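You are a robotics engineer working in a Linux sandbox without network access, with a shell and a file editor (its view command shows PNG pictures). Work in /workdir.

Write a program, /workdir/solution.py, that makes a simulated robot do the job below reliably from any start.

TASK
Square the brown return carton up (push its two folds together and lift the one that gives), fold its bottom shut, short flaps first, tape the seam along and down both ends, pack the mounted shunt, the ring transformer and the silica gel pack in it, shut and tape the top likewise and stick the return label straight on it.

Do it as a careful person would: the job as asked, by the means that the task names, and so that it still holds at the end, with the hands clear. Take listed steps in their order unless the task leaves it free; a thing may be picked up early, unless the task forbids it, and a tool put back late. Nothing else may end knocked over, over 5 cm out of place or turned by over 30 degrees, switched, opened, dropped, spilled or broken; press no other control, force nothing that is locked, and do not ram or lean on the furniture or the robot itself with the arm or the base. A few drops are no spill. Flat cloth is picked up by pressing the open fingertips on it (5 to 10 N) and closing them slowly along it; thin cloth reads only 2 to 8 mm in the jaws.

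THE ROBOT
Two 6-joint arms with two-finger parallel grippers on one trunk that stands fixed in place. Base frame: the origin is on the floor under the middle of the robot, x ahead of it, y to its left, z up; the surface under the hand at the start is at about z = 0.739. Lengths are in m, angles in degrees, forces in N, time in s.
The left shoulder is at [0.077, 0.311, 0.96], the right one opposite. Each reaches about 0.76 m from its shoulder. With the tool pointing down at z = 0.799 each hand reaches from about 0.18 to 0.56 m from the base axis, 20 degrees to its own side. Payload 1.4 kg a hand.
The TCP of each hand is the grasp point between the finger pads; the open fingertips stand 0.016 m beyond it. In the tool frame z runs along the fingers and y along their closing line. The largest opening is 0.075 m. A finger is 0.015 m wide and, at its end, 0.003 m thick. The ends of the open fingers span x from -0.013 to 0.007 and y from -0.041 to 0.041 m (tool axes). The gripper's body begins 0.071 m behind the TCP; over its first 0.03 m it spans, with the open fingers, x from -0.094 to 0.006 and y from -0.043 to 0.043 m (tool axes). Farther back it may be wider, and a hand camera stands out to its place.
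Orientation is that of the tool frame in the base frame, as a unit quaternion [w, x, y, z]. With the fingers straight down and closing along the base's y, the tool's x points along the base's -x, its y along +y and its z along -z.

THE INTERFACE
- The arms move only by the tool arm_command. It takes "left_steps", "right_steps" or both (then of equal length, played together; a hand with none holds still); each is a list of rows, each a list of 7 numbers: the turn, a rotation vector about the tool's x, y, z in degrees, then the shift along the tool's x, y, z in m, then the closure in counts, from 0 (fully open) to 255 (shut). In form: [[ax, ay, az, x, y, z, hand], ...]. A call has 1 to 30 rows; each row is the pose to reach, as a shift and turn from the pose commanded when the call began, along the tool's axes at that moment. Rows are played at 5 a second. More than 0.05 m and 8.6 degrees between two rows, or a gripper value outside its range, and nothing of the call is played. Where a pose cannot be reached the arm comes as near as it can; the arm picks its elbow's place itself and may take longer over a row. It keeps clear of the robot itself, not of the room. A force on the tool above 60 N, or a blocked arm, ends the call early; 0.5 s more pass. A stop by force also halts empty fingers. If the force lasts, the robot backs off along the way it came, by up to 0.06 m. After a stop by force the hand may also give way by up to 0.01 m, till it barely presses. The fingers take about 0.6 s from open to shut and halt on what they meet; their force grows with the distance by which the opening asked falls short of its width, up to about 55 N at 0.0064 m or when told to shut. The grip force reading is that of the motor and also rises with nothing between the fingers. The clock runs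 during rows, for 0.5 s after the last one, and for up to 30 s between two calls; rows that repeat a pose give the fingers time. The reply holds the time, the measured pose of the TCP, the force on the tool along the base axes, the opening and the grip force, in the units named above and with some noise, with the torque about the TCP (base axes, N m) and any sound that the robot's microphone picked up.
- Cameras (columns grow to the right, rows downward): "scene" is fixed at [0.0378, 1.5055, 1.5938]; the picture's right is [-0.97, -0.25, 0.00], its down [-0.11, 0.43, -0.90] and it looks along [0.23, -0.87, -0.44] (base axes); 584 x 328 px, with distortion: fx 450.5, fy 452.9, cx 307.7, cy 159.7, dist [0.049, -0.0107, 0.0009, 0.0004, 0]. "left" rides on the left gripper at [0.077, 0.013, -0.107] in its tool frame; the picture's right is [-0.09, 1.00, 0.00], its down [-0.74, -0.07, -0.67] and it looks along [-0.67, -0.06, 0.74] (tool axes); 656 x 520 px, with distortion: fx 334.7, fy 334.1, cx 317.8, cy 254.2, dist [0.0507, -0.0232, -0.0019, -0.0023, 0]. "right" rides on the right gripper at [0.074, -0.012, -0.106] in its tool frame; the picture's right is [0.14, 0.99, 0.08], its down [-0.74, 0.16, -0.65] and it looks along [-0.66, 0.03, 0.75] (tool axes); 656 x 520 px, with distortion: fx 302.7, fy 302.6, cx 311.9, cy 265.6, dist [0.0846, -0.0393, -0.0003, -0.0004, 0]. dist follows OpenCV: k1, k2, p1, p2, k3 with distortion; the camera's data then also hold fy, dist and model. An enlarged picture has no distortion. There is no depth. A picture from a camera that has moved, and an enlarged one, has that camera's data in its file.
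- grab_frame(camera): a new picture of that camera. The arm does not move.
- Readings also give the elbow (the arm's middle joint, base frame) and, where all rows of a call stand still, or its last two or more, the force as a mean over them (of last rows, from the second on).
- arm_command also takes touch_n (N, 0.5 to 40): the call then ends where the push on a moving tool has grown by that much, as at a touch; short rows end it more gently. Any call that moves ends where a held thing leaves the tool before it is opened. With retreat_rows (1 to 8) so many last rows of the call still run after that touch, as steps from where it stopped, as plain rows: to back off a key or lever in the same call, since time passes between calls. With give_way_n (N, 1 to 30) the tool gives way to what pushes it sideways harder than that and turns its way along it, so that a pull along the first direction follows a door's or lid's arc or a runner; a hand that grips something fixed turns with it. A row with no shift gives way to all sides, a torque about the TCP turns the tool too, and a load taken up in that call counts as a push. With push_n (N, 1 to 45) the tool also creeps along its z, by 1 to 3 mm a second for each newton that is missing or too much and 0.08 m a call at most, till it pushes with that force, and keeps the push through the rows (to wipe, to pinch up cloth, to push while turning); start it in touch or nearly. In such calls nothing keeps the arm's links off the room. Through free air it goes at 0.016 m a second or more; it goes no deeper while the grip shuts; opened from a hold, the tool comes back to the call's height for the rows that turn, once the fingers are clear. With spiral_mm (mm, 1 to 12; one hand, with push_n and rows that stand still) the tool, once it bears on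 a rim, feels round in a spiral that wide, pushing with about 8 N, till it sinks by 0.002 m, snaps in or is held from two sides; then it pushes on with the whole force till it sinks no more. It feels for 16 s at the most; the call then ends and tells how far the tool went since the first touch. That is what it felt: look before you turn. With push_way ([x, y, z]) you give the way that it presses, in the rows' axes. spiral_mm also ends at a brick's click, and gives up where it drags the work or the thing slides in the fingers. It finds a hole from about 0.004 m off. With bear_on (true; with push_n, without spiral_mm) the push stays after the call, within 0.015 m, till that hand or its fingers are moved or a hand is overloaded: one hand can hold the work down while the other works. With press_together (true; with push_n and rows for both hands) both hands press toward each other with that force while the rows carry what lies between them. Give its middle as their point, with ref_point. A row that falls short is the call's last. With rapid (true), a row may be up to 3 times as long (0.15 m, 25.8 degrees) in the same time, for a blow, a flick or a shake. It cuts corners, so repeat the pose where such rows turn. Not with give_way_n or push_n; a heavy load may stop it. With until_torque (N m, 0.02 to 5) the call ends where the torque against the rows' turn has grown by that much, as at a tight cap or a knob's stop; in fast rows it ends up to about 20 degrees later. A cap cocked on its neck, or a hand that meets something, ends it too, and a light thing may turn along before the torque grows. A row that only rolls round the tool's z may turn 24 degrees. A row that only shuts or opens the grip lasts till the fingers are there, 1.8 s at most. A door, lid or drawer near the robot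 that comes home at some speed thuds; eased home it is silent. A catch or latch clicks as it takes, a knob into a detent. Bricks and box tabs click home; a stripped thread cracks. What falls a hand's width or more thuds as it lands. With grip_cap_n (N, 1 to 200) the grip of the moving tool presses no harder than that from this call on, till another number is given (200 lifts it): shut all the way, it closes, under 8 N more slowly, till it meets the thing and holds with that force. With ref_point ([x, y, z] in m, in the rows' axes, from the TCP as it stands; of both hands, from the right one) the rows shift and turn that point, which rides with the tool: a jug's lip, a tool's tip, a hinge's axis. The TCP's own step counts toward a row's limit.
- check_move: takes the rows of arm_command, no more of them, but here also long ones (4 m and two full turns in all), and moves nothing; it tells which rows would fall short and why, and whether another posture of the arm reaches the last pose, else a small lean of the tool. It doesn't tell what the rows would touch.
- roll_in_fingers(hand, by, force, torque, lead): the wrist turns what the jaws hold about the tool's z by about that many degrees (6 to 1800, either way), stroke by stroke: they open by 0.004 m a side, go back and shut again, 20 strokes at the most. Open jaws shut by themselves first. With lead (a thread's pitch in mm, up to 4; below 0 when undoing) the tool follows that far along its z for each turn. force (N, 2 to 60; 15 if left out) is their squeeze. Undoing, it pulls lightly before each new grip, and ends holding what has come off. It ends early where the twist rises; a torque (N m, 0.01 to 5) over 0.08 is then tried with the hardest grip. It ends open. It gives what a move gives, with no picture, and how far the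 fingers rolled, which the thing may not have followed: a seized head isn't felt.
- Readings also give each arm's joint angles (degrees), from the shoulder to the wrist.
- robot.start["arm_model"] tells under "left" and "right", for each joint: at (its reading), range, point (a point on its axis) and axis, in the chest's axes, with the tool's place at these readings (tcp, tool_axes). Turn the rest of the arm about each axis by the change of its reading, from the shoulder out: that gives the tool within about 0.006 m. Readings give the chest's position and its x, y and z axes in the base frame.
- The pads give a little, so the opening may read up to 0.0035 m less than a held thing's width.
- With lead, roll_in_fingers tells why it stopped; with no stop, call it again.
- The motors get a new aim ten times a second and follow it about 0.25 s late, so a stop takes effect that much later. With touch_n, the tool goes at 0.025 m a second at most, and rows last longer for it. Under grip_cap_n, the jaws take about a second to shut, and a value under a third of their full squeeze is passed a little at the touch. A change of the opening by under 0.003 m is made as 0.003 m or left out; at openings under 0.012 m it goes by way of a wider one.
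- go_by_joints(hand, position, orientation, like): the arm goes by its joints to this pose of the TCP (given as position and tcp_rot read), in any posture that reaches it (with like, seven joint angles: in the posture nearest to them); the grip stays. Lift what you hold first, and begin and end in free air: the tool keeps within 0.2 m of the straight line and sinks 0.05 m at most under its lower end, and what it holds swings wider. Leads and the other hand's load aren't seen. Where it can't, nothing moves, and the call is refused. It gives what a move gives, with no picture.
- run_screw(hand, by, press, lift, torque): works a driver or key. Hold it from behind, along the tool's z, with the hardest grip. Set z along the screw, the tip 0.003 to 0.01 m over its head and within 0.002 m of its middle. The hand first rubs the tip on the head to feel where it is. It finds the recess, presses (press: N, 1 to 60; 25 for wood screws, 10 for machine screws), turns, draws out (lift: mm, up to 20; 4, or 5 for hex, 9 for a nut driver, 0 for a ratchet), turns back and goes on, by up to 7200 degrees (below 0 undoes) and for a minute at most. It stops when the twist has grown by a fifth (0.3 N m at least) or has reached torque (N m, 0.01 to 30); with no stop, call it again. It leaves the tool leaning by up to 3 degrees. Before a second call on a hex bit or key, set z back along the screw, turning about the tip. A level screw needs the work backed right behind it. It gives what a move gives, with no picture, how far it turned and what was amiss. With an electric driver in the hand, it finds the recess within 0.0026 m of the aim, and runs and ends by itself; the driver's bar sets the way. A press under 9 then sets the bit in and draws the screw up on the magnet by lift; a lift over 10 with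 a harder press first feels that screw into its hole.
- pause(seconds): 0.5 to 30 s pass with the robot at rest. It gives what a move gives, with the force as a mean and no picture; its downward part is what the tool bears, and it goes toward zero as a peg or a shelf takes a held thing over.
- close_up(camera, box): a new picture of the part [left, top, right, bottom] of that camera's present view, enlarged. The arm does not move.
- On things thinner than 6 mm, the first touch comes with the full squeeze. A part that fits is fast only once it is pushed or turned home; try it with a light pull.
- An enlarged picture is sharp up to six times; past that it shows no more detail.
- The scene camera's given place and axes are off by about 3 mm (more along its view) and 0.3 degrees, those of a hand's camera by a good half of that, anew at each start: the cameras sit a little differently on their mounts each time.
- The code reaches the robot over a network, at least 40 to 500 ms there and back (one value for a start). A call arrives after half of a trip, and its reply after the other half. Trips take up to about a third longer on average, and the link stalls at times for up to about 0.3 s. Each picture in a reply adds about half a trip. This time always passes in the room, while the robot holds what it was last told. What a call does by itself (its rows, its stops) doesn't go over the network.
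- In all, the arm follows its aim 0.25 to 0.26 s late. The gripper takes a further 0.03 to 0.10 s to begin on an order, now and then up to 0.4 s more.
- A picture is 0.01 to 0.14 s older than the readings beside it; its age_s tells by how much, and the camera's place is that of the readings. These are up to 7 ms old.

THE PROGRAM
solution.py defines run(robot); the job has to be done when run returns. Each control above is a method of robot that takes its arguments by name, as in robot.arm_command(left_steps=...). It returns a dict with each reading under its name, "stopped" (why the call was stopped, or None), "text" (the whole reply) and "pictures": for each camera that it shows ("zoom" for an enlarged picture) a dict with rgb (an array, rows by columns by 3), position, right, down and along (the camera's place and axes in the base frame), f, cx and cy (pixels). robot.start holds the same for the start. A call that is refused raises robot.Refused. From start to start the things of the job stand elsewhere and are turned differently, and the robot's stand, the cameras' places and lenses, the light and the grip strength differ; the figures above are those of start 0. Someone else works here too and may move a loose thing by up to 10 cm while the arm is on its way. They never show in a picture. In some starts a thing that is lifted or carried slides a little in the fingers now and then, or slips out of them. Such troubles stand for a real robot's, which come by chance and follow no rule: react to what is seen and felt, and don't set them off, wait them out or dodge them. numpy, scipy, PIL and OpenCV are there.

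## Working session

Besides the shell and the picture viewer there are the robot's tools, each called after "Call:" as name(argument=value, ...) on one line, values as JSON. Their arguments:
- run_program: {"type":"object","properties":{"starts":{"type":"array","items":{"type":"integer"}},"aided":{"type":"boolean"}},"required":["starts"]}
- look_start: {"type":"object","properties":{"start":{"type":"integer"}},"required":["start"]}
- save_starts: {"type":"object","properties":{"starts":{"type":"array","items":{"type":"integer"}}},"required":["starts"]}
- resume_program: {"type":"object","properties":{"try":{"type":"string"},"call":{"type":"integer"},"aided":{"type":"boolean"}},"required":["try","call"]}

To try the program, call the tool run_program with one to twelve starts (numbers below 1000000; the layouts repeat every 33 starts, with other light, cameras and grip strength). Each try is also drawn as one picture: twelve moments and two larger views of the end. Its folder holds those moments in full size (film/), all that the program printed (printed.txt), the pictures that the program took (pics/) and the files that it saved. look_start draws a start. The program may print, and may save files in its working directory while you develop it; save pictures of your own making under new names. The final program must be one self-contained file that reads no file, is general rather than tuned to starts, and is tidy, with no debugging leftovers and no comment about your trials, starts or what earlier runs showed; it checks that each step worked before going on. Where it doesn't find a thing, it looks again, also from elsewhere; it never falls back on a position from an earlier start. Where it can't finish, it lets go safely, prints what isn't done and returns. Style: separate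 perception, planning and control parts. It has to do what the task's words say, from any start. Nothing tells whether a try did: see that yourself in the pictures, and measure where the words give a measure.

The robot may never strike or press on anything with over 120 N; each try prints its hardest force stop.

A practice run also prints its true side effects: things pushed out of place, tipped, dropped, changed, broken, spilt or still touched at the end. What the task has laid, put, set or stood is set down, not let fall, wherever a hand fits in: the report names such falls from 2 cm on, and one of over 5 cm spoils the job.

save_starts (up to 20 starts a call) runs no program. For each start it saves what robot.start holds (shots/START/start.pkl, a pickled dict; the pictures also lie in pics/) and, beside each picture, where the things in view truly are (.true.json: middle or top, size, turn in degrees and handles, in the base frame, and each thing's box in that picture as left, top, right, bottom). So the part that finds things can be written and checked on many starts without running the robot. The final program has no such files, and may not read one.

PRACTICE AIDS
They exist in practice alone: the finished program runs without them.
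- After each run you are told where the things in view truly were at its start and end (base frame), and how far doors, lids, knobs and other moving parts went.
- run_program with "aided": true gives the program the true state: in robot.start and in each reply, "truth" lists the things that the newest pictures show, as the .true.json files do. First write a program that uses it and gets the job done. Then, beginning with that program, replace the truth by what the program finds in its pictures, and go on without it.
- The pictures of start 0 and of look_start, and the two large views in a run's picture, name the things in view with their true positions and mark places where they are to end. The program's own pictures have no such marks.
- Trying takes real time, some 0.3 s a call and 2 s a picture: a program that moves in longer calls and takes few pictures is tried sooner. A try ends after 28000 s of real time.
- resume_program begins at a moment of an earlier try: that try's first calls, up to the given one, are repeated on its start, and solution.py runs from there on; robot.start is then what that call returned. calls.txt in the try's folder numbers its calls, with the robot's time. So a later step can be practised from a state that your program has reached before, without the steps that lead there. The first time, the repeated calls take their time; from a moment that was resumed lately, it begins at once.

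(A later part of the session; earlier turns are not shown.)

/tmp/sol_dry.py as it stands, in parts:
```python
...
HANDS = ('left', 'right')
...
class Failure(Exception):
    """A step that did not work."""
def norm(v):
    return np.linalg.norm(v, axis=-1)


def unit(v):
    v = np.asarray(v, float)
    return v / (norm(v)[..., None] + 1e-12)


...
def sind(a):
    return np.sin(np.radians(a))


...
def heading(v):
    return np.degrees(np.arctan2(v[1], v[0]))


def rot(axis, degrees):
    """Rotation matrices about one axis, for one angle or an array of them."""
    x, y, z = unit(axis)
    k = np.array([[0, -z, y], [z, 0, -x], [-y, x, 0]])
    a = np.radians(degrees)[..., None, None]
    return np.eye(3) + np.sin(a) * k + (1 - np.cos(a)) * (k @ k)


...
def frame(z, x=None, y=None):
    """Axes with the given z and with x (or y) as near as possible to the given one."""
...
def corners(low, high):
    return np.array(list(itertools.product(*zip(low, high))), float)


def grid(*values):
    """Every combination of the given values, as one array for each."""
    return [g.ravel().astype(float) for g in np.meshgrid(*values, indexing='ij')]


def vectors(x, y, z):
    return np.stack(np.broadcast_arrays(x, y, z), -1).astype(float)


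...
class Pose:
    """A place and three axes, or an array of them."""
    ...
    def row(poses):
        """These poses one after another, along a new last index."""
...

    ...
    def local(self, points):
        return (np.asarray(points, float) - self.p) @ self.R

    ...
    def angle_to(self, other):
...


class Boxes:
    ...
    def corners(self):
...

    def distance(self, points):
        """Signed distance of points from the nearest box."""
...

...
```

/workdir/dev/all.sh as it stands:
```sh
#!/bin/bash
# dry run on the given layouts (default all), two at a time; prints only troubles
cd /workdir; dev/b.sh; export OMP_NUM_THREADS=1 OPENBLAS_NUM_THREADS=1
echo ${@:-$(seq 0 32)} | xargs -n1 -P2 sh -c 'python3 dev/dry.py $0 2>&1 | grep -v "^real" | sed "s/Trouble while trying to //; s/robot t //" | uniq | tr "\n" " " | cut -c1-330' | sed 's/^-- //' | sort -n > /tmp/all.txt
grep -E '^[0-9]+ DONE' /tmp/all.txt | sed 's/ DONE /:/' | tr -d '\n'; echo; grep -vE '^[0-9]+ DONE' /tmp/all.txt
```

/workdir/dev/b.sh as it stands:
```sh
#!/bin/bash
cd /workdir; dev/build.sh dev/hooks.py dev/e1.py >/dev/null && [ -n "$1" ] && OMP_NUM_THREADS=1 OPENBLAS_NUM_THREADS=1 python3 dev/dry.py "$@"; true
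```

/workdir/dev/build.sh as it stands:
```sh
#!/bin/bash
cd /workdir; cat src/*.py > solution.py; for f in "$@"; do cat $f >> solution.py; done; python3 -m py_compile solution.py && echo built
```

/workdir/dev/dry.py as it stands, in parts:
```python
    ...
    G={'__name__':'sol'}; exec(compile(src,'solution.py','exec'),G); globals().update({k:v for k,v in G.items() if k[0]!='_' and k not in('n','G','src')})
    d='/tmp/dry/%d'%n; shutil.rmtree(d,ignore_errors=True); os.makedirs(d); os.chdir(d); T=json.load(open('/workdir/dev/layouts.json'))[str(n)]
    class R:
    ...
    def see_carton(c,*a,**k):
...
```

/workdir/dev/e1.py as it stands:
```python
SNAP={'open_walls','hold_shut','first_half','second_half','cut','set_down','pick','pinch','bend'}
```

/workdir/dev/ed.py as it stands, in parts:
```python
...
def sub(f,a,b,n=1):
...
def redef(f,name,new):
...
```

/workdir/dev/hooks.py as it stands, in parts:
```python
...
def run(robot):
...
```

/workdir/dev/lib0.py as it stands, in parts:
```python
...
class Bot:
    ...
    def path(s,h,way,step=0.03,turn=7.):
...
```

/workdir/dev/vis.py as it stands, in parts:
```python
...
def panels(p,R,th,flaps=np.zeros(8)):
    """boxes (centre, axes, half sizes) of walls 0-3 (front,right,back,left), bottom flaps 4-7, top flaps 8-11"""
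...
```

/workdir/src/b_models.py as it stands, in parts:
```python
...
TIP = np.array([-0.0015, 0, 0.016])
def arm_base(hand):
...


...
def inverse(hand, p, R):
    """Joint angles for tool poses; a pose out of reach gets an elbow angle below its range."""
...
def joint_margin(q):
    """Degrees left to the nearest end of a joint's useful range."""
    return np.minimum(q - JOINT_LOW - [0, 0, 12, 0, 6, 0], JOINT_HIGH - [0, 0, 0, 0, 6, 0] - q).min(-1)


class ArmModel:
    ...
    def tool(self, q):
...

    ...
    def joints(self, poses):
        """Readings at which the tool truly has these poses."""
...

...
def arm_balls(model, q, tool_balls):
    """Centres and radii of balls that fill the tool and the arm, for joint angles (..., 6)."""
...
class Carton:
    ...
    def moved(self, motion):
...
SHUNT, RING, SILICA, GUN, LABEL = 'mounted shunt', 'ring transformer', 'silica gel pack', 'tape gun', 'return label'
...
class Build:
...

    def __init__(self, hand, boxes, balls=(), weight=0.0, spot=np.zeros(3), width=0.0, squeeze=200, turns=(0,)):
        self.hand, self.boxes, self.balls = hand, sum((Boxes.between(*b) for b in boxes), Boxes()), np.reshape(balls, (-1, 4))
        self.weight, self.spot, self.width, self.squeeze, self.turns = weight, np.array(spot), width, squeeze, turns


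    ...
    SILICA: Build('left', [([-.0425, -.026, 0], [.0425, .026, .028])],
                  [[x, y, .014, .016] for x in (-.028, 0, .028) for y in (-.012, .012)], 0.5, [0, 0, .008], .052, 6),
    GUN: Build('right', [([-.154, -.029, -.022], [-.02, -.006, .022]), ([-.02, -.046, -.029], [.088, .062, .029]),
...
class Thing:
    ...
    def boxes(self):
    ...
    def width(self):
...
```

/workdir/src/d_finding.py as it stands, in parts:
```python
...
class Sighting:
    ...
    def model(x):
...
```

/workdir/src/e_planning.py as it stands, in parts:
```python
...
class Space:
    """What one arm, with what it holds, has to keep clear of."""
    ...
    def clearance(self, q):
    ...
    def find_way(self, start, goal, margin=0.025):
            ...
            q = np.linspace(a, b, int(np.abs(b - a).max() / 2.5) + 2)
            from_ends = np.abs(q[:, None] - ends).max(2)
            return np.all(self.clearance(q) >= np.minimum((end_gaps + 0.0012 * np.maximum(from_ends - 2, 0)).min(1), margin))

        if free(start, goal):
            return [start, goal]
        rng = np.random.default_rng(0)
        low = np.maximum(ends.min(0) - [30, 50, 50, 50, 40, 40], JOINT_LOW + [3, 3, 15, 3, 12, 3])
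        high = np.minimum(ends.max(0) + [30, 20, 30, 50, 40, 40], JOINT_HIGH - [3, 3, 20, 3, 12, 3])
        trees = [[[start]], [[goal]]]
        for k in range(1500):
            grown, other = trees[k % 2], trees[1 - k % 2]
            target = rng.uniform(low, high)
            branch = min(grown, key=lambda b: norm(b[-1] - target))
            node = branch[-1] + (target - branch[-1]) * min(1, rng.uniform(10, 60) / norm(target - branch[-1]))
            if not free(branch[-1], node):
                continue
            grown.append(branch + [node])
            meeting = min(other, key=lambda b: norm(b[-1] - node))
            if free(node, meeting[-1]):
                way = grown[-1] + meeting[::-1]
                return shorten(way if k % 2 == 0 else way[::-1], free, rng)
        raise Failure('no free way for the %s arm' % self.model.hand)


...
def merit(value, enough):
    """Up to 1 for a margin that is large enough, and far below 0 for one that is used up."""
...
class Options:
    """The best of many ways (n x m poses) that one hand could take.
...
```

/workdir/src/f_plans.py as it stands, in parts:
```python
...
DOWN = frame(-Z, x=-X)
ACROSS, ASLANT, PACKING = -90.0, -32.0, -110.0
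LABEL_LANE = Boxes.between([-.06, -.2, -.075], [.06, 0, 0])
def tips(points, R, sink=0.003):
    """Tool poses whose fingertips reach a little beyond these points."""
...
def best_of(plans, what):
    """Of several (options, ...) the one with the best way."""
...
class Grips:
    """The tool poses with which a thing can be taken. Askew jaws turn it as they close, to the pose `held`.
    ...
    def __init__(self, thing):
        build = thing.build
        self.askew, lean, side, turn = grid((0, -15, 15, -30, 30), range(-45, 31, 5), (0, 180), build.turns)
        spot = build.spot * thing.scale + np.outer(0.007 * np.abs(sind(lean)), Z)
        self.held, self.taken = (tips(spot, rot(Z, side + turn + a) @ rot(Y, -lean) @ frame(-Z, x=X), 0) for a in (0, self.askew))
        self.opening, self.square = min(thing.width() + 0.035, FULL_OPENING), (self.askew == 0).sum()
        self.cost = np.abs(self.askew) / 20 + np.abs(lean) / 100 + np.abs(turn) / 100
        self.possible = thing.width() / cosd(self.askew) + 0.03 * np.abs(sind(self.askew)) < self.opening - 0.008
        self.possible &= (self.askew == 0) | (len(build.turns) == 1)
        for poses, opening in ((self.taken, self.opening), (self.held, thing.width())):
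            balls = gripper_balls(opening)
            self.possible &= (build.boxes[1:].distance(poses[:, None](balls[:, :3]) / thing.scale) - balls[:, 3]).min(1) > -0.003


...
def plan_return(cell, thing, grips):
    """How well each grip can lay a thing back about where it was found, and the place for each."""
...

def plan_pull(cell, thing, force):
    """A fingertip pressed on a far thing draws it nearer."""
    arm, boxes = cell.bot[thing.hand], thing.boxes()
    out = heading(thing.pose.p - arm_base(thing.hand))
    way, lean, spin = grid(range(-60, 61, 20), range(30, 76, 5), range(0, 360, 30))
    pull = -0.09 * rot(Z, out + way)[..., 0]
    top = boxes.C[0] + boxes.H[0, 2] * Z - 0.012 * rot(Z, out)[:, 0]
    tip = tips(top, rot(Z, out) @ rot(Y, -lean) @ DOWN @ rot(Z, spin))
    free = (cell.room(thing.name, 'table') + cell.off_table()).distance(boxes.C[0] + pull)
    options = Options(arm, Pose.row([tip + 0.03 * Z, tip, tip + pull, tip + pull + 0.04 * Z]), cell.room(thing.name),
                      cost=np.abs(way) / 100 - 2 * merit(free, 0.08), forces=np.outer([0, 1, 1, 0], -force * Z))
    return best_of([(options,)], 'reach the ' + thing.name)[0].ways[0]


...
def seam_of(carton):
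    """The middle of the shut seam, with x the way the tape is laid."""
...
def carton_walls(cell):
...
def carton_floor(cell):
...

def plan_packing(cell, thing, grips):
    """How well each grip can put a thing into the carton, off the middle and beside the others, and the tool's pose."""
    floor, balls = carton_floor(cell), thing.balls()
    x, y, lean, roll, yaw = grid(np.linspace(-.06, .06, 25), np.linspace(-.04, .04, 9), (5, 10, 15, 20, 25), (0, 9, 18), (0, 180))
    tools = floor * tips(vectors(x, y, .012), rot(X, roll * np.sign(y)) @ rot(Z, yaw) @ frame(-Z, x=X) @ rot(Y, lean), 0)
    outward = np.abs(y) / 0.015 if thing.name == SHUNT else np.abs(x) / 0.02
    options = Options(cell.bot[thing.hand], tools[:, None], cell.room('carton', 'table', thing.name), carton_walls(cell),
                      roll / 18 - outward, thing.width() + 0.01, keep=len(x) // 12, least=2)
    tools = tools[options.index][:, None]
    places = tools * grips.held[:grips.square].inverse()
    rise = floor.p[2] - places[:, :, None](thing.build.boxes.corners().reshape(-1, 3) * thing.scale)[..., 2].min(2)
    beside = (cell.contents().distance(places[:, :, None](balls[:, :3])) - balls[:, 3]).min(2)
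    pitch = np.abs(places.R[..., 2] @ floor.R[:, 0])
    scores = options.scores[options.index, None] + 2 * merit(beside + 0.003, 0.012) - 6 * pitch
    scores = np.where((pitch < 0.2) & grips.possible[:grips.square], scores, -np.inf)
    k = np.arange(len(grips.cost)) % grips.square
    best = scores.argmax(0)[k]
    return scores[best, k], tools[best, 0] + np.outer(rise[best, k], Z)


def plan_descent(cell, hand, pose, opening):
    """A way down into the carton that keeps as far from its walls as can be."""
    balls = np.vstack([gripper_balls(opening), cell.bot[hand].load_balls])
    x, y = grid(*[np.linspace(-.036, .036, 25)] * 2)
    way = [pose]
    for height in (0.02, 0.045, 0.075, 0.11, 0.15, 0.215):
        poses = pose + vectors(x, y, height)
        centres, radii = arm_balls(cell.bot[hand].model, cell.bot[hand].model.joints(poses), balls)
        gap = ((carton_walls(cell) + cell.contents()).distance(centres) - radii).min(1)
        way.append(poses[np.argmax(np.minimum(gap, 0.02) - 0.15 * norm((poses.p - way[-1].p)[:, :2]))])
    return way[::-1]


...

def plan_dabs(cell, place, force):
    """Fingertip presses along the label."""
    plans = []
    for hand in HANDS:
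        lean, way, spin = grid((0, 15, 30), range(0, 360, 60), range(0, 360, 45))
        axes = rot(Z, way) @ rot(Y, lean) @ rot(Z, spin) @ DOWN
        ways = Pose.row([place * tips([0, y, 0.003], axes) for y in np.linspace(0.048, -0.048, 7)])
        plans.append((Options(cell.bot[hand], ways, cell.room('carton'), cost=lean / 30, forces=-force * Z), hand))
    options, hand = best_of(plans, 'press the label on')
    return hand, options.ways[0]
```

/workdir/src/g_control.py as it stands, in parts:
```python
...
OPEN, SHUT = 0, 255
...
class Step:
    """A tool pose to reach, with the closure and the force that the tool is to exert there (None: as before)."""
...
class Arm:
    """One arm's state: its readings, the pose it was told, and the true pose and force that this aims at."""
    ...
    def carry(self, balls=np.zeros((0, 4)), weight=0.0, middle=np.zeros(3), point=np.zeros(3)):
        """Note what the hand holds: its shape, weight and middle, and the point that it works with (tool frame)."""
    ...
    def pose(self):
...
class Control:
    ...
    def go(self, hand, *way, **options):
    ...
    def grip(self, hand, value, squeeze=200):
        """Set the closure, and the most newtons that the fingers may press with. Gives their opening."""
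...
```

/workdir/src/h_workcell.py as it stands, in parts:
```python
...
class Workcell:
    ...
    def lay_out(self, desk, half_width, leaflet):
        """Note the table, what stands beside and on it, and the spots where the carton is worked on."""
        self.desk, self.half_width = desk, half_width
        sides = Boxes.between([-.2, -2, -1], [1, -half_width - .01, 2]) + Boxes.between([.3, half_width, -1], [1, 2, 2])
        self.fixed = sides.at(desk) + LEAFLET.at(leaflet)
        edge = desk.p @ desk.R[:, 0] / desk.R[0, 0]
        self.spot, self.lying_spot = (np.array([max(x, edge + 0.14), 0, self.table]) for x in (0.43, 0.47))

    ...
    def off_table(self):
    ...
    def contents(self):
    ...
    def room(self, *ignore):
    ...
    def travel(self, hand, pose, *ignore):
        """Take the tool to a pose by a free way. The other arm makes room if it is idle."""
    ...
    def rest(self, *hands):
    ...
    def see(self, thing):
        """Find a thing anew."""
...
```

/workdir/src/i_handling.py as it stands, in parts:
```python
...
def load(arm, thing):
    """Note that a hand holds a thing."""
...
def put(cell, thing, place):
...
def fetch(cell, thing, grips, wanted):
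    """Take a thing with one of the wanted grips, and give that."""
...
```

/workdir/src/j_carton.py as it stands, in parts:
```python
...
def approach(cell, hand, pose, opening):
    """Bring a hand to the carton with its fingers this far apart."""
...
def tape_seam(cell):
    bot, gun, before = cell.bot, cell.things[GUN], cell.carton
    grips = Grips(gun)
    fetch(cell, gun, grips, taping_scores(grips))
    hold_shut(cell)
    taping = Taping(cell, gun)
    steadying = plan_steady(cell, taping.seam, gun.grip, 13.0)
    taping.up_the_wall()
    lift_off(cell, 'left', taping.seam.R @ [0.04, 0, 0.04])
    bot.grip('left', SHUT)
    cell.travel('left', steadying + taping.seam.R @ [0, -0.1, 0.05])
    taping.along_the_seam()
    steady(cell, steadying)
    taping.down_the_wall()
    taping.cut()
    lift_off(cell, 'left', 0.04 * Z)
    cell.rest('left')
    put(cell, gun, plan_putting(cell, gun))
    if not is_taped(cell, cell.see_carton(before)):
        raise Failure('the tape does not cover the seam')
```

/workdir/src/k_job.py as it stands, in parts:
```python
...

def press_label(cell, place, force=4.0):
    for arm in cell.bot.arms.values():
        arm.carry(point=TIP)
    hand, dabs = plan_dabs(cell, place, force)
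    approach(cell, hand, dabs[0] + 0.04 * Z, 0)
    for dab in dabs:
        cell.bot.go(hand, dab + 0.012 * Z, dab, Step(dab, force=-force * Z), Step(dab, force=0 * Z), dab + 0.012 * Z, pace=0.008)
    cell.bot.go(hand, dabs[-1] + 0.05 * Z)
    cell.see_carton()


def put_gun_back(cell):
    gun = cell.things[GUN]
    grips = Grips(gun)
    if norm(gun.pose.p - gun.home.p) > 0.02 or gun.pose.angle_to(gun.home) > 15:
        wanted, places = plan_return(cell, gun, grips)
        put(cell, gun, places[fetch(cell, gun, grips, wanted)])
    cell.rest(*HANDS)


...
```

```bash
cd /workdir && python3 - <<'E'
import sys; sys.path.insert(0,'dev')
from ed import *
sub('j',"""    cell.travel('left', steadying + taping.seam.R @ [0, -0.1, 0.05])
""","""    cell.rest('left')
""")
E
echo "SNAP={'open_walls','hold_shut','up_the_wall','down_the_wall','cut','set_down','pick','bend'}" > dev/e1.py
time dev/b.sh 30 5; cat /tmp/dry/30/log.txt | cut -c1-200 | sed -n 1,100p
```

```text
-- 30 Trouble while trying to pack the silica gel pack: a pose is out of the left arm's reach.
Trouble while trying to pack the silica gel pack: a pose is out of the left arm's reach.
Trouble while trying to pack the silica gel pack: a pose is out of the left arm's reach.
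FAILED 8 pack the silica gel pack
real 12 cpu 13
robot t 737
-- 5 Trouble while trying to tape the bottom: a pose is out of the right arm's reach.
Trouble while trying to tape the bottom: a pose is out of the right arm's reach.
Trouble while trying to pack the mounted shunt: a pose is out of the left arm's reach.
Trouble while trying to pack the mounted shunt: a pose is out of the left arm's reach.
Trouble while trying to pack the mounted shunt: a pose is out of the left arm's reach.
FAILED 6 pack the mounted shunt
real 10 cpu 23
robot t 815
0 t0 ===== 0 find
4 t7 DESK [0.235 0.057 0.742] -1.499999999996999 0.6 leaflet [0.695 0.045 0.742]
5 t7 ===== 1 square the carton up
5 t7 FLATPLACE [0.405 0.128] -91 [0.47 0.12] -90
5 t7 PARK tape gun [ 0.31 -0.32] -76
5 t7 >pick tape gun
9 t15 GRIP right 0.002
10 t17 >put tape gun
11 t22 >set_down tape gun
15 t29 >drag_flat
15 t29 PAIR plan_drag [19. 43. inf] [37. 68. inf] gap 90
16 t31 GRIP left 0.002
18 t37 GRIP right 0.002
22 t58 CARTON [0.476 0.048 0.749] yaw -90 up None op 2 fl [0 0 0 0 0 0 0 0]
22 t58 >open_walls
24 t63 GRIP left 0.002
29 t76 STOP stopped in row 2 as was asked
40 t113 CARTON [0.476 0.126 0.821] yaw -88 up None op 85 fl [0 0 0 0 0 0 0 0]
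41 t113 ===== 2 fold the short bottom flaps
41 t113 PLAN stand the carton up [22. 38. inf] ['right']
41 t113 >carry_by_flap right
46 t130 GRIP right 0.002
53 t153 CARTON [0.43  0.004 0.874] yaw -89 up 0 op 85 fl [0 0 0 0 0 0 0 0]
53 t153 PAIR plan_short_flap [ 26. 151.  11.] [ 16. 123.   3.] gap 23
57 t161 GRIP left 0.002
57 t161 >bend left
75 t195 CARTON [0.433 0.008 0.874] yaw -89 up 0 op 88 fl [ 0 88  0  0  0  0  0  0]
75 t195 PAIR plan_short_flap [ 21. 129.  -0.] [ 32. 151.  44.] gap 74
79 t204 GRIP right 0.002
79 t204 >bend right
97 t239 CARTON [0.438 0.016 0.874] yaw -89 up 0 op 88 fl [ 0 88  0 88  0  0  0  0]
98 t239 ===== 3 fold the long bottom flaps
98 t239 PLAN turn the carton [ 30. 125.  46.] ['left']
98 t239 >carry_by_flap left
103 t252 GRIP left 0.002
110 t272 CARTON [ 0.452 -0.007  0.874] yaw -33 up 0 op 88 fl [ 0 88  0 88  0  0  0  0]
110 t272 PAIR plan_long_flaps [ 36. 139.  13.] [ 43. 144.  27.] gap 31
110 t272 >bend
111 t273 GRIP left 0.002
125 t301 CARTON [ 0.448 -0.013  0.874] yaw -32 up 0 op 88 fl [52 88 52 88  0  0  0  0]
126 t301 ===== 4 tape the bottom
126 t301 >pick tape gun
130 t309 GRIP right 0.002
131 t312 >hold_shut
131 t312 PLAN hold the flaps down [ 35. 144.  inf] []
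136 t323 PAIR plan_steady [ 29. 117.   9.] [36.  9. inf] gap 15
151 t357 GRIP left 0.002
155 t372 >steady
175 t422 PARK tape gun [ 0.31 -0.32] -76
175 t422 >put tape gun
177 t434 >set_down tape gun
183 t448 CARTON [ 0.446 -0.017  0.874] yaw -32 up 0 op 88 fl [90 90 90 90  0  0  0  0]
184 t448 ===== 5 turn the carton over
184 t448 >tip_over
184 t448 PAIR plan_tip_over [ 14. 100.  11.] [32. 29. 12.] gap 30
198 t486 CARTON [ 0.48  -0.043  0.859] yaw -32 up None op 88 fl [90 90 90 90  0  0  0  0]
198 t486 PLAN stand the carton up [15. 34. inf] ['right']
198 t486 >carry_by_flap right
204 t509 GRIP right 0.002
212 t533 CARTON [0.437 0.001 0.8  ] yaw 69 up 1 op 88 fl [90 90 90 90  0  0  0  0]
213 t533 ===== 6 pack the mounted shunt
213 t533 >pick mounted shunt
217 t542 GRIP left 0.002
218 t544 PACK [ 0.523 41.847 10.743] z [ 0.087  0.308 -0.947] tilt 19 beside 1000 gaps [63. 23. 22. 21. 11.  8.  7.] m 15
221 t559 >set_down mounted shunt
227 t577 CARTON [ 0.432 -0.     0.8  ] yaw 70 up 1 op 88 fl [90 90 90 90  0  0  0  0]
228 t577 ===== 7 pack the ring transformer
228 t577 >pick ring transformer
232 t587 GRIP left 0.002
233 t590 PACK [ 60. -10.   0.] z [ 0.423 -0.    -0.906] tilt 0 beside -2 gaps [58. 21. 15. 15.  6. -5. -2.] m 5
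235 t600 >set_down ring transformer
241 t616 CARTON [ 0.434 -0.002  0.8  ] yaw 69 up 1 op 88 fl [90 90 90 90  0  0  0  0]
242 t616 ===== 8 pack the silica gel pack
242 t616 PARK silica gel pack [0.552 0.349] -76
242 t616 >pick silica gel pack
246 t626 GRIP left 0.002
247 t628 >put silica gel pack
248 t635 >set_down silica gel pack
252 t642 >pick silica gel pack
256 t653 GRIP left 0.002
257 t656 PACK [-10. -10.   0.] z [-0.087  0.    -0.996] tilt 0 beside -8 gaps [88. 33. 17. 16.  8. -3. -1.] m -30
257 t656 >let_go
259 t659 PARK silica gel pack [0.552 0.349] 88
259 t659 >put silica gel pack
260 t665 >set_down silica gel pack
266 t678 CARTON [0.437 0.    0.8  ] yaw 70 up 1 op 88 fl [90 90 90 90  0  0  0  0]
266 t678 >pick silica gel pack
270 t687 GRIP left 0.002
271 t689 PACK [-10. -10.   0.] z [-0.087  0.    -0.996] tilt 0 beside -8 gaps [89. 34. 17. 16.  8. -3. -1.] m -31
271 t689 >let_go
273 t692 PARK silica gel pack [0.552 0.349] -76
273 t692 >put silica gel pack
274 t699 >set_down silica gel pack
280 t713 CARTON [0.434 0.002 0.8  ] yaw 69 up 1 op 88 fl [90 90 90 90  0  0  0  0]
280 t713 >pick silica gel pack
284 t723 GRIP left 0.002
285 t725 PACK [-10. -10.   0.] z [-0.087  0.    -0.996] tilt 0 beside -8 gaps [85. 32. 17. 16.  8. -3. -1.] m -29
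285 t725 >let_go
287 t728 PARK silica gel pack [0.552 0.349] -76
287 t728 >put silica gel pack
real	0m22.910s
user	0m22.439s
sys	0m0.464s
```

```bash
cd /workdir && python3 - <<'E'
import sys; sys.path.insert(0,'dev')
from ed import *
sub('b',"squeeze=200, turns=(0,)):","squeeze=200, turns=(0,), shifts=(0,)):")
sub('b',"""        self.weight, self.spot, self.width, self.squeeze, self.turns = weight, np.array(spot), width, squeeze, turns
""","""        self.weight, self.spot, self.width, self.squeeze = weight, np.array(spot), width, squeeze
        self.turns, self.shifts = turns, shifts
""")
sub('b',"0.5, [0, 0, .008], .052, 6),","0.5, [0, 0, .008], .052, 6,\n                  shifts=(0, -.02, .02)),")
sub('f',"""        self.askew, lean, side, turn = grid((0, -15, 15, -30, 30), range(-45, 31, 5), (0, 180), build.turns)
        spot = build.spot * thing.scale + np.outer(0.007 * np.abs(sind(lean)), Z)
""","""        self.askew, lean, side, turn, shift = grid((0, -15, 15, -30, 30), range(-45, 31, 5), (0, 180), build.turns, build.shifts)
        spot = build.spot * thing.scale + vectors(shift, 0, 0.007 * np.abs(sind(lean)))
""")
sub('f',"+ np.abs(turn) / 100\n","+ np.abs(turn) / 100 + 10 * np.abs(shift)\n")
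sub('f',"-32.0, -110.0","-32.0, -126.0")
sub('f',"Options(cell.bot[thing.hand], tools[:, None], cell.room('carton', 'table', thing.name), carton_walls(cell),\n                      roll / 18 - outward, thing.width() + 0.01, keep=len(x) // 12, least=2)",
 "Options(cell.bot[thing.hand], Pose.row([tools + 0.215 * Z, tools]), cell.room('carton', 'table', thing.name),\n                      carton_walls(cell), roll / 18 - outward, thing.width() + 0.01, keep=len(x) // 12, least=5)")
E
time dev/b.sh 30 5 2 9; grep -h -E "PACK|PARK|stand the|turn the carton \[" /tmp/dry/{30,5,2,9}/log.txt | cut -c1-200; grep -B6 -A3 FAIL /tmp/dry/5/log.txt | head -40
```

```text
-- 30 DONE
real 15 cpu 15
robot t 1099
-- 5 Trouble while trying to tape the bottom: a pose is out of the right arm's reach.
Trouble while trying to tape the bottom: a pose is out of the right arm's reach.
Trouble while trying to pack the mounted shunt: a pose is out of the left arm's reach.
Trouble while trying to pack the mounted shunt: there is no free place for the mounted shunt.
Trouble while trying to pack the mounted shunt: there is no free place for the mounted shunt.
FAILED 6 pack the mounted shunt
real 9 cpu 24
robot t 765
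-- 2 DONE
real 15 cpu 39
robot t 1143
-- 9 DONE
real 16 cpu 55
robot t 1225
5 t7 PARK tape gun [ 0.31 -0.32] -76
41 t113 PLAN stand the carton up [22. 38. inf] ['right']
98 t239 PLAN turn the carton [ 30. 125.  46.] ['left']
175 t422 PARK tape gun [ 0.31 -0.32] -76
198 t486 PLAN stand the carton up [16. 93. inf] ['left']
217 t537 PACK [ 0.523 41.847 10.743] z [ 0.087  0.308 -0.947] tilt 19 beside 1000 gaps [62. 22. 21. 20. 10.  8.  7.] m 17
232 t582 PACK [60.    13.386 12.19 ] z [ 0.423  0.28  -0.862] tilt 18 beside -19 gaps [69. 22. 14. 13. 14. -4.  2.] m 21
246 t621 PACK [-60.     13.386   8.034] z [-0.423  0.28  -0.862] tilt 18 beside -18 gaps [66. 24. 15. 15. 13. -3.  2.] m 16
256 t653 PLAN turn the carton [ 26. 128.  42.] ['right']
313 t765 PLAN turn the carton [ 33. 126.  45.] ['left']
390 t948 PARK tape gun [ 0.31 -0.32] -76
31 t86 PLAN stand the carton up [10. 52. inf] ['right']
44 t128 PLAN turn the carton [ 21. 138.  36.] ['right']
101 t246 PLAN turn the carton [ 15. 119.  46.] ['left']
129 t315 PARK tape gun [ 0.458 -0.234] -50
160 t392 PARK tape gun [ 0.458 -0.234] -50
190 t470 PARK tape gun [ 0.458 -0.234] -50
247 t622 PARK tape gun [ 0.458 -0.234] -50
270 t689 PLAN stand the carton up [24. 59. inf] ['right']
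290 t744 PACK [-55.     12.768   5.562] z [-0.423  0.28  -0.862] tilt 18 beside 1000 gaps [75. 18. 13. 13.  4. -2.  2.] m -18
292 t747 PARK mounted shunt [0.43 0.37] 100
5 t6 PARK tape gun [ 0.351 -0.35 ] -76
42 t110 PLAN stand the carton up [22. 45. inf] ['right']
100 t237 PLAN turn the carton [ 29. 125.  46.] ['left']
177 t424 PARK tape gun [ 0.351 -0.35 ] 59
200 t486 PLAN stand the carton up [18. 34. inf] ['right']
214 t536 PLAN turn the carton [ 28. 127.  42.] ['right']
232 t576 PACK [ 0.    42.043  5.562] z [ 0.087  0.308 -0.947] tilt 18 beside 1000 gaps [58. 22. 20. 20. 10.  8.  7.] m 19
247 t617 PACK [60.    13.386 14.19 ] z [ 0.423  0.28  -0.862] tilt 18 beside -16 gaps [71. 24. 14. 14. 14.  3.  2.] m 22
262 t657 PACK [40.    13.386  8.034] z [ 0.423  0.28  -0.862] tilt 18 beside -24 gaps [ 66.  24.  16.  16.   1. -19.   2.] m 24
272 t685 PLAN turn the carton [ 26. 120.  42.] ['right']
329 t799 PLAN turn the carton [ 32. 126.  45.] ['left']
407 t990 PARK tape gun [ 0.351 -0.35 ] -136
24 t61 PLAN stand the carton up [20. 59. inf] ['right']
83 t194 PLAN turn the carton [ 32. 125.  46.] ['left']
111 t259 PARK tape gun [ 0.33  -0.249] -60
172 t414 PARK tape gun [ 0.33  -0.249] -60
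195 t479 PLAN stand the carton up [17. 38. inf] ['right']
209 t525 PLAN turn the carton [ 27. 127.  42.] ['right']
227 t566 PACK [ 0.    42.043  5.562] z [ 0.087  0.308 -0.947] tilt 18 beside 1000 gaps [58. 22. 20. 20. 10.  8.  7.] m 18
256 t684 PACK [60.    13.386 14.19 ] z [ 0.423  0.28  -0.862] tilt 18 beside -16 gaps [71. 25. 14. 14. 14.  3.  2.] m 19
266 t712 PARK silica gel pack [0.58  0.301] 75
281 t750 PACK [60.    13.386  8.034] z [ 0.423  0.28  -0.862] tilt 18 beside -24 gaps [ 66.  23.  16.  16.   1. -19.   2.] m 22
291 t778 PLAN turn the carton [ 25. 124.  42.] ['right']
348 t890 PLAN turn the carton [ 35. 126.  45.] ['left']
424 t1075 PARK tape gun [ 0.33  -0.249] -60
135 t331 >set_down tape gun
139 t339 >pick tape gun
143 t350 GRIP right 0.002
144 t353 >hold_shut
144 t353 PLAN hold the flaps down [ 29. 132.  inf] []
149 t367 PAIR plan_steady [ 23. 110.   8.] [44. 47. inf] gap -2
156 t385 FAIL up_the_wall a pose is out of the right arm's reach
156 t385 >let_go
160 t392 PARK tape gun [ 0.458 -0.234] -50
160 t392 >put tape gun
--
169 t422 CARTON [0.514 0.001 0.874] yaw -33 up 0 op 88 fl [90 90 90 90  0  0  0  0]
169 t422 >pick tape gun
173 t431 GRIP right 0.002
174 t433 >hold_shut
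174 t433 PLAN hold the flaps down [ 29. 132.  inf] []
179 t446 PAIR plan_steady [ 22. 108.   8.] [44. 48. inf] gap -4
186 t463 FAIL up_the_wall a pose is out of the right arm's reach
186 t463 >let_go
190 t470 PARK tape gun [ 0.458 -0.234] -50
190 t470 >put tape gun
--
290 t744 PACK [-55.     12.768   5.562] z [-0.423  0.28  -0.862] tilt 18 beside 1000 gaps [75. 18. 13. 13.  4. -2.  2.] m -18
290 t744 >let_go
292 t747 PARK mounted shunt [0.43 0.37] 100
292 t747 >put mounted shunt
293 t750 >set_down mounted shunt
299 t762 CARTON [ 0.499 -0.005  0.8  ] yaw 51 up 1 op 88 fl [90 90 90 90  0  0  0  0]
299 t762 FAIL plan_parking there is no free place for the mounted shunt
299 t762 >let_go
301 t765 CARTON [ 0.504 -0.003  0.8  ] yaw 52 up 1 op 88 fl [90 90 90 90  0  0  0  0]
301 t765 FAIL plan_parking there is no free place for the mounted shunt
301 t765 >let_go
real	0m55.154s
user	0m54.357s
sys	0m0.784s
```

```bash
cd /workdir && python3 - <<'E'
import sys,json,numpy as np; sys.path.insert(0,'dev')
from ed import *
L=json.load(open('dev/layouts.json'))
print([(k,round(v['desk'][0]+v['desk'][1]*np.tan(np.radians(v['desk'][2])),2)) for k,v in L.items() if v['desk'][0]+v['desk'][1]*np.tan(np.radians(v['desk'][2]))>.295])
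sub('h',"(np.array([max(x, edge + 0.14), 0, self.table]) for x in (0.43, 0.47))","(np.array([x + max(0, edge - 0.33), 0, self.table]) for x in (0.43, 0.47))")
redef('f','plan_packing','''
SLOTS = {SHUNT: (-.035, .05), RING: (.07, -.012), SILICA: (-.015, -.02)}


def plan_packing(cell, thing, grips):
    """How well each grip can put a thing into the carton, near its slot and beside the others, and the tool's pose."""
    floor, balls, slot = carton_floor(cell), thing.balls(), SLOTS[thing.name]
    x, y, lean, roll, yaw = grid(np.linspace(-.025, .025, 11), np.linspace(0, -.024, 7) * np.sign(slot[1]),
                                 range(5, 31, 5), (0, 6, 12, 18), (0, 180))
    tools = floor * tips(vectors(slot[0] + x, slot[1] + y, .012), rot(X, roll) @ rot(Z, yaw) @ frame(-Z, x=X) @ rot(Y, lean), 0)
    options = Options(cell.bot[thing.hand], Pose.row([tools + 0.215 * Z, tools]), cell.room('carton', 'table', thing.name),
                      carton_walls(cell), roll / 36 + np.abs(y) / 0.015, thing.width() + 0.01, keep=len(x) // 12)
    tools = tools[options.index][:, None]
    places = tools * grips.held[:grips.square].inverse()
    rise = floor.p[2] - places[:, :, None](thing.build.boxes.corners().reshape(-1, 3) * thing.scale)[..., 2].min(2)
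    beside = (cell.contents().distance(places[:, :, None](balls[:, :3])) - balls[:, 3]).min(2)
    pitch = np.abs(places.R[..., 2] @ floor.R[:, 0])
    scores = options.score[:, None] + 2 * merit(beside + 0.003, 0.012) - 6 * pitch - np.abs(floor.local(places.p)[..., 0] - slot[0]) / 0.03
    scores = np.where((pitch < 0.2) & grips.possible[:grips.square] & (options.margins[:, :1] > 3), scores, -np.inf)
    k = np.arange(len(grips.cost)) % grips.square
    best = scores.argmax(0)[k]
    return scores[best, k], tools[best, 0] + np.outer(rise[best, k], Z)
''')
sub('f',"""        centres, radii = arm_balls(cell.bot[hand].model, cell.bot[hand].model.joints(poses), balls)
        gap = ((carton_walls(cell) + cell.contents()).distance(centres) - radii).min(1)
        way.append(poses[np.argmax(np.minimum(gap, 0.02) - 0.15 * norm((poses.p - way[-1].p)[:, :2]))])
""","""        q = cell.bot[hand].model.joints(poses)
        centres, radii = arm_balls(cell.bot[hand].model, q, balls)
        gap = np.minimum(((carton_walls(cell) + cell.contents()).distance(centres) - radii).min(1), 0.02)
        way.append(poses[np.argmax(gap + np.minimum(joint_margin(q), 0) - 0.15 * norm((poses.p - way[-1].p)[:, :2]))])
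""")
E
time dev/b.sh 30 5 2 9; grep -h -E "PACK|PARK" /tmp/dry/{30,5,2,9}/log.txt | grep -v gun | cut -c1-200
```

```text
[('5', np.float64(0.36)), ('28', np.float64(0.3)), ('31', np.float64(0.31))]
-- 30 DONE
real 16 cpu 16
robot t 1106
-- 5 Trouble while trying to turn the carton over: no free way for the left arm.
Trouble while trying to turn the carton over: no free way for the left arm.
DONE
real 29 cpu 45
robot t 1217
-- 2 DONE
real 17 cpu 61
robot t 1154
-- 9 DONE
real 17 cpu 78
robot t 1236
217 t537 PACK [-16.042  39.826  15.884] z [-0.174  0.304 -0.937] tilt 21 beside 1000 gaps [67. 23. 22. 20. 16. 10.  7.] m 14
233 t589 PACK [75.    -2.798  4.123] z [ 0.5    0.091 -0.861] tilt 6 beside 3 gaps [60. 19. 14. 14.  6.  1.  3.] m 0
247 t628 PACK [-20.     -5.839   5.406] z [-0.342  0.195 -0.919] tilt 12 beside -1 gaps [62. 26. 16. 16.  6. -6. -4.] m 4
242 t607 PACK [-15.     36.23    5.562] z [-0.174  0.304 -0.937] tilt 18 beside 1000 gaps [61. 27. 24. 20. 13. 10.  7.] m 15
258 t657 PACK [75.     2.391  8.202] z [ 0.5    0.18  -0.847] tilt 12 beside 0 gaps [59. 22. 13. 13.  6.  4.  3.] m 0
282 t743 PACK [-15.     -9.839   5.406] z [-0.342  0.195 -0.919] tilt 12 beside -4 gaps [63. 27. 16. 16. 16. -2. -8.] m 0
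232 t576 PACK [-30.     36.414   5.562] z [-0.259  0.298 -0.919] tilt 18 beside 1000 gaps [62. 28. 20. 18. 18.  8.  5.] m 19
249 t629 PACK [70.     6.391  9.547] z [ 0.5    0.18  -0.847] tilt 12 beside 8 gaps [66. 21. 13. 13. 10.  5.  7.] m 12
263 t666 PACK [-20.    -10.914   2.718] z [-0.342  0.098 -0.935] tilt 6 beside -3 gaps [61. 28. 16. 16. 14. -2. -2.] m 2
227 t566 PACK [-30.     36.414   5.562] z [-0.259  0.298 -0.919] tilt 18 beside 1000 gaps [62. 28. 20. 18. 18.  8.  3.] m 17
257 t688 PACK [70.     6.391  9.547] z [ 0.5    0.18  -0.847] tilt 12 beside 8 gaps [65. 20. 13. 13. 10.  5.  7.] m 8
267 t717 PARK silica gel pack [0.555 0.351] -75
282 t758 PACK [-15.    -15.037   2.718] z [ 0.174  0.103 -0.979] tilt 6 beside 1 gaps [57. 29. 17. 16.  7. -2. -6.] m 0
real	1m18.648s
user	1m17.828s
sys	0m0.802s
```

```bash
cd /workdir && python3 - <<'E'
import sys; sys.path.insert(0,'dev')
from ed import *
sub('f',"- 6 * pitch - np.abs","- 10 * pitch - np.abs")
sub('f',"gap + np.minimum(joint_margin(q), 0) - 0.15","gap + np.minimum(joint_margin(q), 4) - 0.15")
E
grep -B6 -A3 FAIL /tmp/dry/5/log.txt | head -24; time dev/all.sh
```

```text
198 t488 ===== 5 turn the carton over
198 t488 >tip_over
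198 t488 PAIR plan_tip_over [ 17. 102.   5.] [34. 61. 12.] gap 23
212 t525 CARTON [ 0.508 -0.029  0.859] yaw -35 up None op 88 fl [90 90 90 90  0  0  0  0]
212 t525 PLAN stand the carton up [17. 90. inf] ['left']
212 t525 >carry_by_flap left
214 t530 FAIL approach no free way for the left arm
214 t530 FAIL pinch no free way for the left arm
214 t530 FAIL carry_by_flap no free way for the left arm
214 t530 >let_go
218 t541 CARTON [ 0.513 -0.026  0.859] yaw -34 up None op 88 fl [90 90 90 90  0  0  0  0]
218 t541 PLAN stand the carton up [17. 91. inf] ['left']
218 t541 >carry_by_flap left
219 t546 FAIL approach no free way for the left arm
219 t546 FAIL pinch no free way for the left arm
219 t546 FAIL carry_by_flap no free way for the left arm
219 t546 >let_go
223 t557 CARTON [ 0.508 -0.026  0.859] yaw -37 up None op 88 fl [90 90 90 90  0  0  0  0]
223 t557 PLAN stand the carton up [22. 41. inf] ['right']
0:1212 1:1211 2:1149 3:1159 4:1261 6:1202 7:1174 9:1236 10:1166 11:1175 13:1246 14:1176 15:1197 16:1164 17:1183 18:1139 19:1167 20:1136 23:1225 26:1283 29:1193 30:1105 31:1228 32:1142 
5 turn the carton over: no free way for the left arm. turn the carton over: no free way for the left arm. DONE 1217 
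8 stick the label on: a pose is out of the right arm's reach. stick the label on: a pose is out of the right arm's reach. FAILED 12 stick the label on 1319 
12 turn the carton over: no free way for the left arm. DONE 1156 
21 stick the label on: a pose is out of the right arm's reach. stick the label on: a pose is out of the right arm's reach. FAILED 12 stick the label on 1328 
22 stick the label on: a pose is out of the right arm's reach. stick the label on: a pose is out of the right arm's reach. DONE 1343 
24 put the tape gun back: the place of the tape gun cannot be reached. put the tape gun back: the place of the tape gun cannot be reached. FAILED 13 put the tape gun back 1152 
25 turn the carton over: no free way for the left arm. turn the carton over: no free way for the left arm. FAILED 5 turn the carton over 595 
27 turn the carton over: no free way for the left arm. turn the carton over: no free way for the left arm. DONE 1298 
28 put the tape gun back: the place of the tape gun cannot be reached. put the tape gun back: the place of the tape gun cannot be reached. FAILED 13 put the tape gun back 1147 
real	5m22.255s
user	10m15.280s
sys	0m11.557s
```

```bash
cd /workdir && cat > dev/drymore.py <<'E'
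if os.environ.get('DBG'):
    fw=Space.find_way
    def find_way(s,a,b,*k):
        try: return fw(s,a,b,*k)
        except Failure:
            c,r=arm_balls(s.model,np.array([a,b]),s.tool_balls)
            print('NOWAY',a.round(),b.round(),s.clearance(np.array([a,b])),(s.obstacles.distance(c)-r).min(1),(s.obstacles.distance(c)-r).argmin(1),s.model.tool(b).p,s.model.tool(b).R[:,2]); raise
    Space.find_way=find_way
    sm=Arm.sample
    def sample(a,steps,counts):
        try: return sm(a,steps,counts)
        except Failure:
            print('REACH',[(f.name,f.lineno) for f in __import__('traceback').extract_stack()[-5:-1]],a.aim.round(),a.model.joints([s.pose for s in steps]).round()); raise
    Arm.sample=sample
E
DBG=1 dev/b.sh 25 8 2>&1 | cut -c1-330; grep -A12 "put the tape gun back" /tmp/dry/24/log.txt | head; python3 -c "
import json; L=json.load(open('dev/layouts.json'))
for k in '24','28': print(L[k])"
```

```text
-- 25 NOWAY [ 22.   5.  72.  75.  70. -92.] [  22.    3.  158.  -55.   37. -104.] [0.146 0.018] [0.146 0.018] [ 0 14] [0.362 0.058 0.96 ] [ 0.219 -0.96  -0.174]
Trouble while trying to turn the carton over: no free way for the left arm.
NOWAY [ 22.   5.  71.  75.  70. -92.] [  24.    4.  158.  -56.   39. -103.] [0.146 0.018] [0.146 0.018] [ 0 14] [0.362 0.055 0.96 ] [ 0.236 -0.956 -0.174]
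Trouble while trying to turn the carton over: no free way for the left arm.
NOWAY [ 21.   5.  72.  75.  70. -93.] [  23.    3.  159.  -56.   39. -103.] [0.146 0.018] [0.146 0.018] [ 0 14] [0.362 0.06  0.96 ] [ 0.248 -0.953 -0.174]
Trouble while trying to turn the carton over: no free way for the left arm.
FAILED 5 turn the carton over
real 28 cpu 29
robot t 595
-- 8 REACH [('w', 2658), ('press_label', 2531), ('go', 1769), ('move', 1766)] [ 36.  56.  43.  81.  90. -93.] [[ 36.  60.  26.  94.  90. -93.]]
Trouble while trying to stick the label on: a pose is out of the right arm's reach.
REACH [('w', 2658), ('press_label', 2531), ('go', 1769), ('move', 1766)] [  35.   58.   39.   83.   90. -107.] [[  35.   66.   13.  100.   90. -107.]]
Trouble while trying to stick the label on: a pose is out of the right arm's reach.
REACH [('w', 2658), ('press_label', 2531), ('go', 1769), ('move', 1766)] [  35.   57.   41.   82.   90. -105.] [[  35.   64.   18.   98.   90. -105.]]
Trouble while trying to stick the label on: a pose is out of the right arm's reach.
FAILED 12 stick the label on
real 17 cpu 46
robot t 1319
445 t1146 ===== 13 put the tape gun back
445 t1146 >let_go
447 t1149 CARTON [ 0.462 -0.027  0.8  ] yaw 141 up 1 op 88 fl [90 90 90 90 90 90 90 90]
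447 t1149 >let_go
449 t1152 CARTON [ 0.459 -0.026  0.8  ] yaw 140 up 1 op 88 fl [90 90 90 90 90 90 90 90]
449 t1152 >let_go
{'table': 0.742, 'carton': [0.417, 0.166, -84.0], 'tape gun': [0.461, -0.202, 20.0], 'mounted shunt': [0.405, 0.328, 6.0], 'ring transformer': [0.5375813123500569, 0.4819890362780046, -177.0], 'silica gel pack': [0.309, 0.492, -82.0], 'return label': [0.574, -0.335, -84.0], 'desk': [0.23417105609623257, 0.07389087668298226, 5.249999999994734]}
{'table': 0.732, 'carton': [0.458, 0.25, -81.0], 'tape gun': [0.527, -0.103, 8.0], 'mounted shunt': [0.659, 0.234, 40.0], 'ring transformer': [0.40599999999999203, 0.590999999999984, 90.0], 'silica gel pack': [0.351, 0.421, 126.0], 'return label': [0.642, -0.242, -81.0], 'desk': [0.2777397320366029, 0.14551469391188265, 8.999999999990925]}
```

```bash
cd /workdir && python3 - <<'E'
import sys; sys.path.insert(0,'dev')
from ed import *
sub('b',"JOINT_HIGH - [0, 0, 0, 0, 6, 0] - q","JOINT_HIGH - [0, 0, 10, 0, 6, 0] - q")
sub('e',"for k in range(1500):","for k in range(700):")
sub('e',"""        raise Failure('no free way""","""        if margin > 0.01:
            return self.find_way(start, goal, margin - 0.008)
        raise Failure('no free way""")
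sub('e',"JOINT_HIGH - [3, 3, 20, 3, 12, 3]","JOINT_HIGH - [3, 3, 12, 3, 12, 3]")
redef('f','plan_dabs','''
def plan_dabs(cell, place, force):
    """Fingertip presses along the label, between two poses above its ends."""
    plans = []
    for hand in HANDS:
        lean, way, spin = grid((0, 15, 30), range(0, 360, 60), range(0, 360, 45))
        dabs = [place * tips([0, y, 0.003], rot(Z, way) @ rot(Y, lean) @ rot(Z, spin) @ DOWN) for y in np.linspace(0.048, -0.048, 7)]
        ways = Pose.row([dabs[0] + 0.04 * Z] + dabs + [dabs[-1] + 0.04 * Z])
        plans.append((Options(cell.bot[hand], ways, cell.room('carton'), cost=lean / 50, forces=-force * Z), hand))
    options, hand = best_of(plans, 'press the label on')
    return hand, options.ways[0]
''')
redef('k','press_label','''
def press_label(cell, place, force=4.0):
    for arm in cell.bot.arms.values():
        arm.carry(point=TIP)
    hand, dabs = plan_dabs(cell, place, force)
    approach(cell, hand, dabs[0], 0)
    for dab in dabs[1:-1]:
        cell.bot.go(hand, dab + 0.012 * Z, dab, Step(dab, force=-force * Z), Step(dab, force=0 * Z), dab + 0.012 * Z, pace=0.008)
    cell.bot.go(hand, dabs[-1])
    cell.see_carton()
''')
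redef('f','plan_pull','''
def plan_slide(cell, hand, name, top, shifts, costs, force):
    """A fingertip pressed on top of a thing slides it by one of some shifts."""
    k, lean, spin = grid(range(len(shifts)), range(0, 76, 5), range(0, 360, 30))
    tip, k = tips(top, rot(Z, heading(top - arm_base(hand))) @ rot(Y, -lean) @ DOWN @ rot(Z, spin)), k.astype(int)
    cell.bot[hand].carry(point=TIP)
    options = Options(cell.bot[hand], Pose.row([tip + 0.03 * Z, tip, tip + shifts[k], tip + shifts[k] + 0.04 * Z]), cell.room(name),
                      cost=np.array(costs)[k] + lean / 200, forces=np.outer([0, 1, 1, 0], -force * Z))
    return best_of([(options,)], 'reach the ' + name)[0].ways[0]


def plan_pull(cell, thing, force):
    """A slide that draws a far thing nearer."""
    boxes, out, turns = thing.boxes(), unit((thing.pose.p - arm_base(thing.hand)) * [1, 1, 0]), np.arange(-60, 61, 20)
    shifts = -0.09 * rot(Z, turns) @ out
    free = (cell.room(thing.name, 'table') + cell.off_table()).distance(boxes.C[0] + shifts)
    return plan_slide(cell, thing.hand, thing.name, boxes.C[0] + boxes.H[0, 2] * Z - 0.012 * out, shifts,
                      np.abs(turns) / 100 - 2 * merit(free, 0.08), force)
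''')
redef('i','pull','''
def slide(cell, hand, way, force):
    cell.bot.grip(hand, SHUT)
    cell.travel(hand, way[0])
    cell.bot.go(hand, way[1], Step(way[1], force=-force * Z), way[2], Step(way[2], force=0 * Z), way[3], pace=0.008)
    return way[2].p - way[1].p


def pull(cell, thing, force=3.0):
    thing.pose = thing.pose + slide(cell, thing.hand, plan_pull(cell, thing, force), force)
    cell.see(thing)
''')
redef('k','put_gun_back','''
def put_gun_back(cell, force=6.0):
    """Lay the gun where it was found, after sliding the carton out of the way if need be."""
    gun, carton = cell.things[GUN], cell.carton
    if norm(gun.pose.p - gun.home.p) > 0.02 or gun.pose.angle_to(gun.home) > 15:
        lack = 0.1 - carton.panels.distance(gun.home(gun.balls()[:, :3])).min()
        if lack > 0.02:
            way = plan_slide(cell, 'left', 'carton', seam_of(carton).p + 0.003 * Z, np.outer([lack + 0.02], Y), [0], force)
            cell.carton = carton.moved(Pose(slide(cell, 'left', way, force)))
            cell.see_carton(carton)
        grips = Grips(gun)
        wanted, places = plan_return(cell, gun, grips)
        put(cell, gun, places[fetch(cell, gun, grips, wanted)])
    cell.rest(*HANDS)
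''')
E
time dev/all.sh 5 8 12 21 22 24 25 27 28 30
```

```text
5:1252 8:1217 12:1186 21:1159 22:1159 24:1215 25:1196 27:1297 28:1192 30:1131 
real	1m32.041s
user	2m57.316s
sys	0m3.681s
```

```bash
cd /workdir && dev/b.sh
```

```text
(no output)
```

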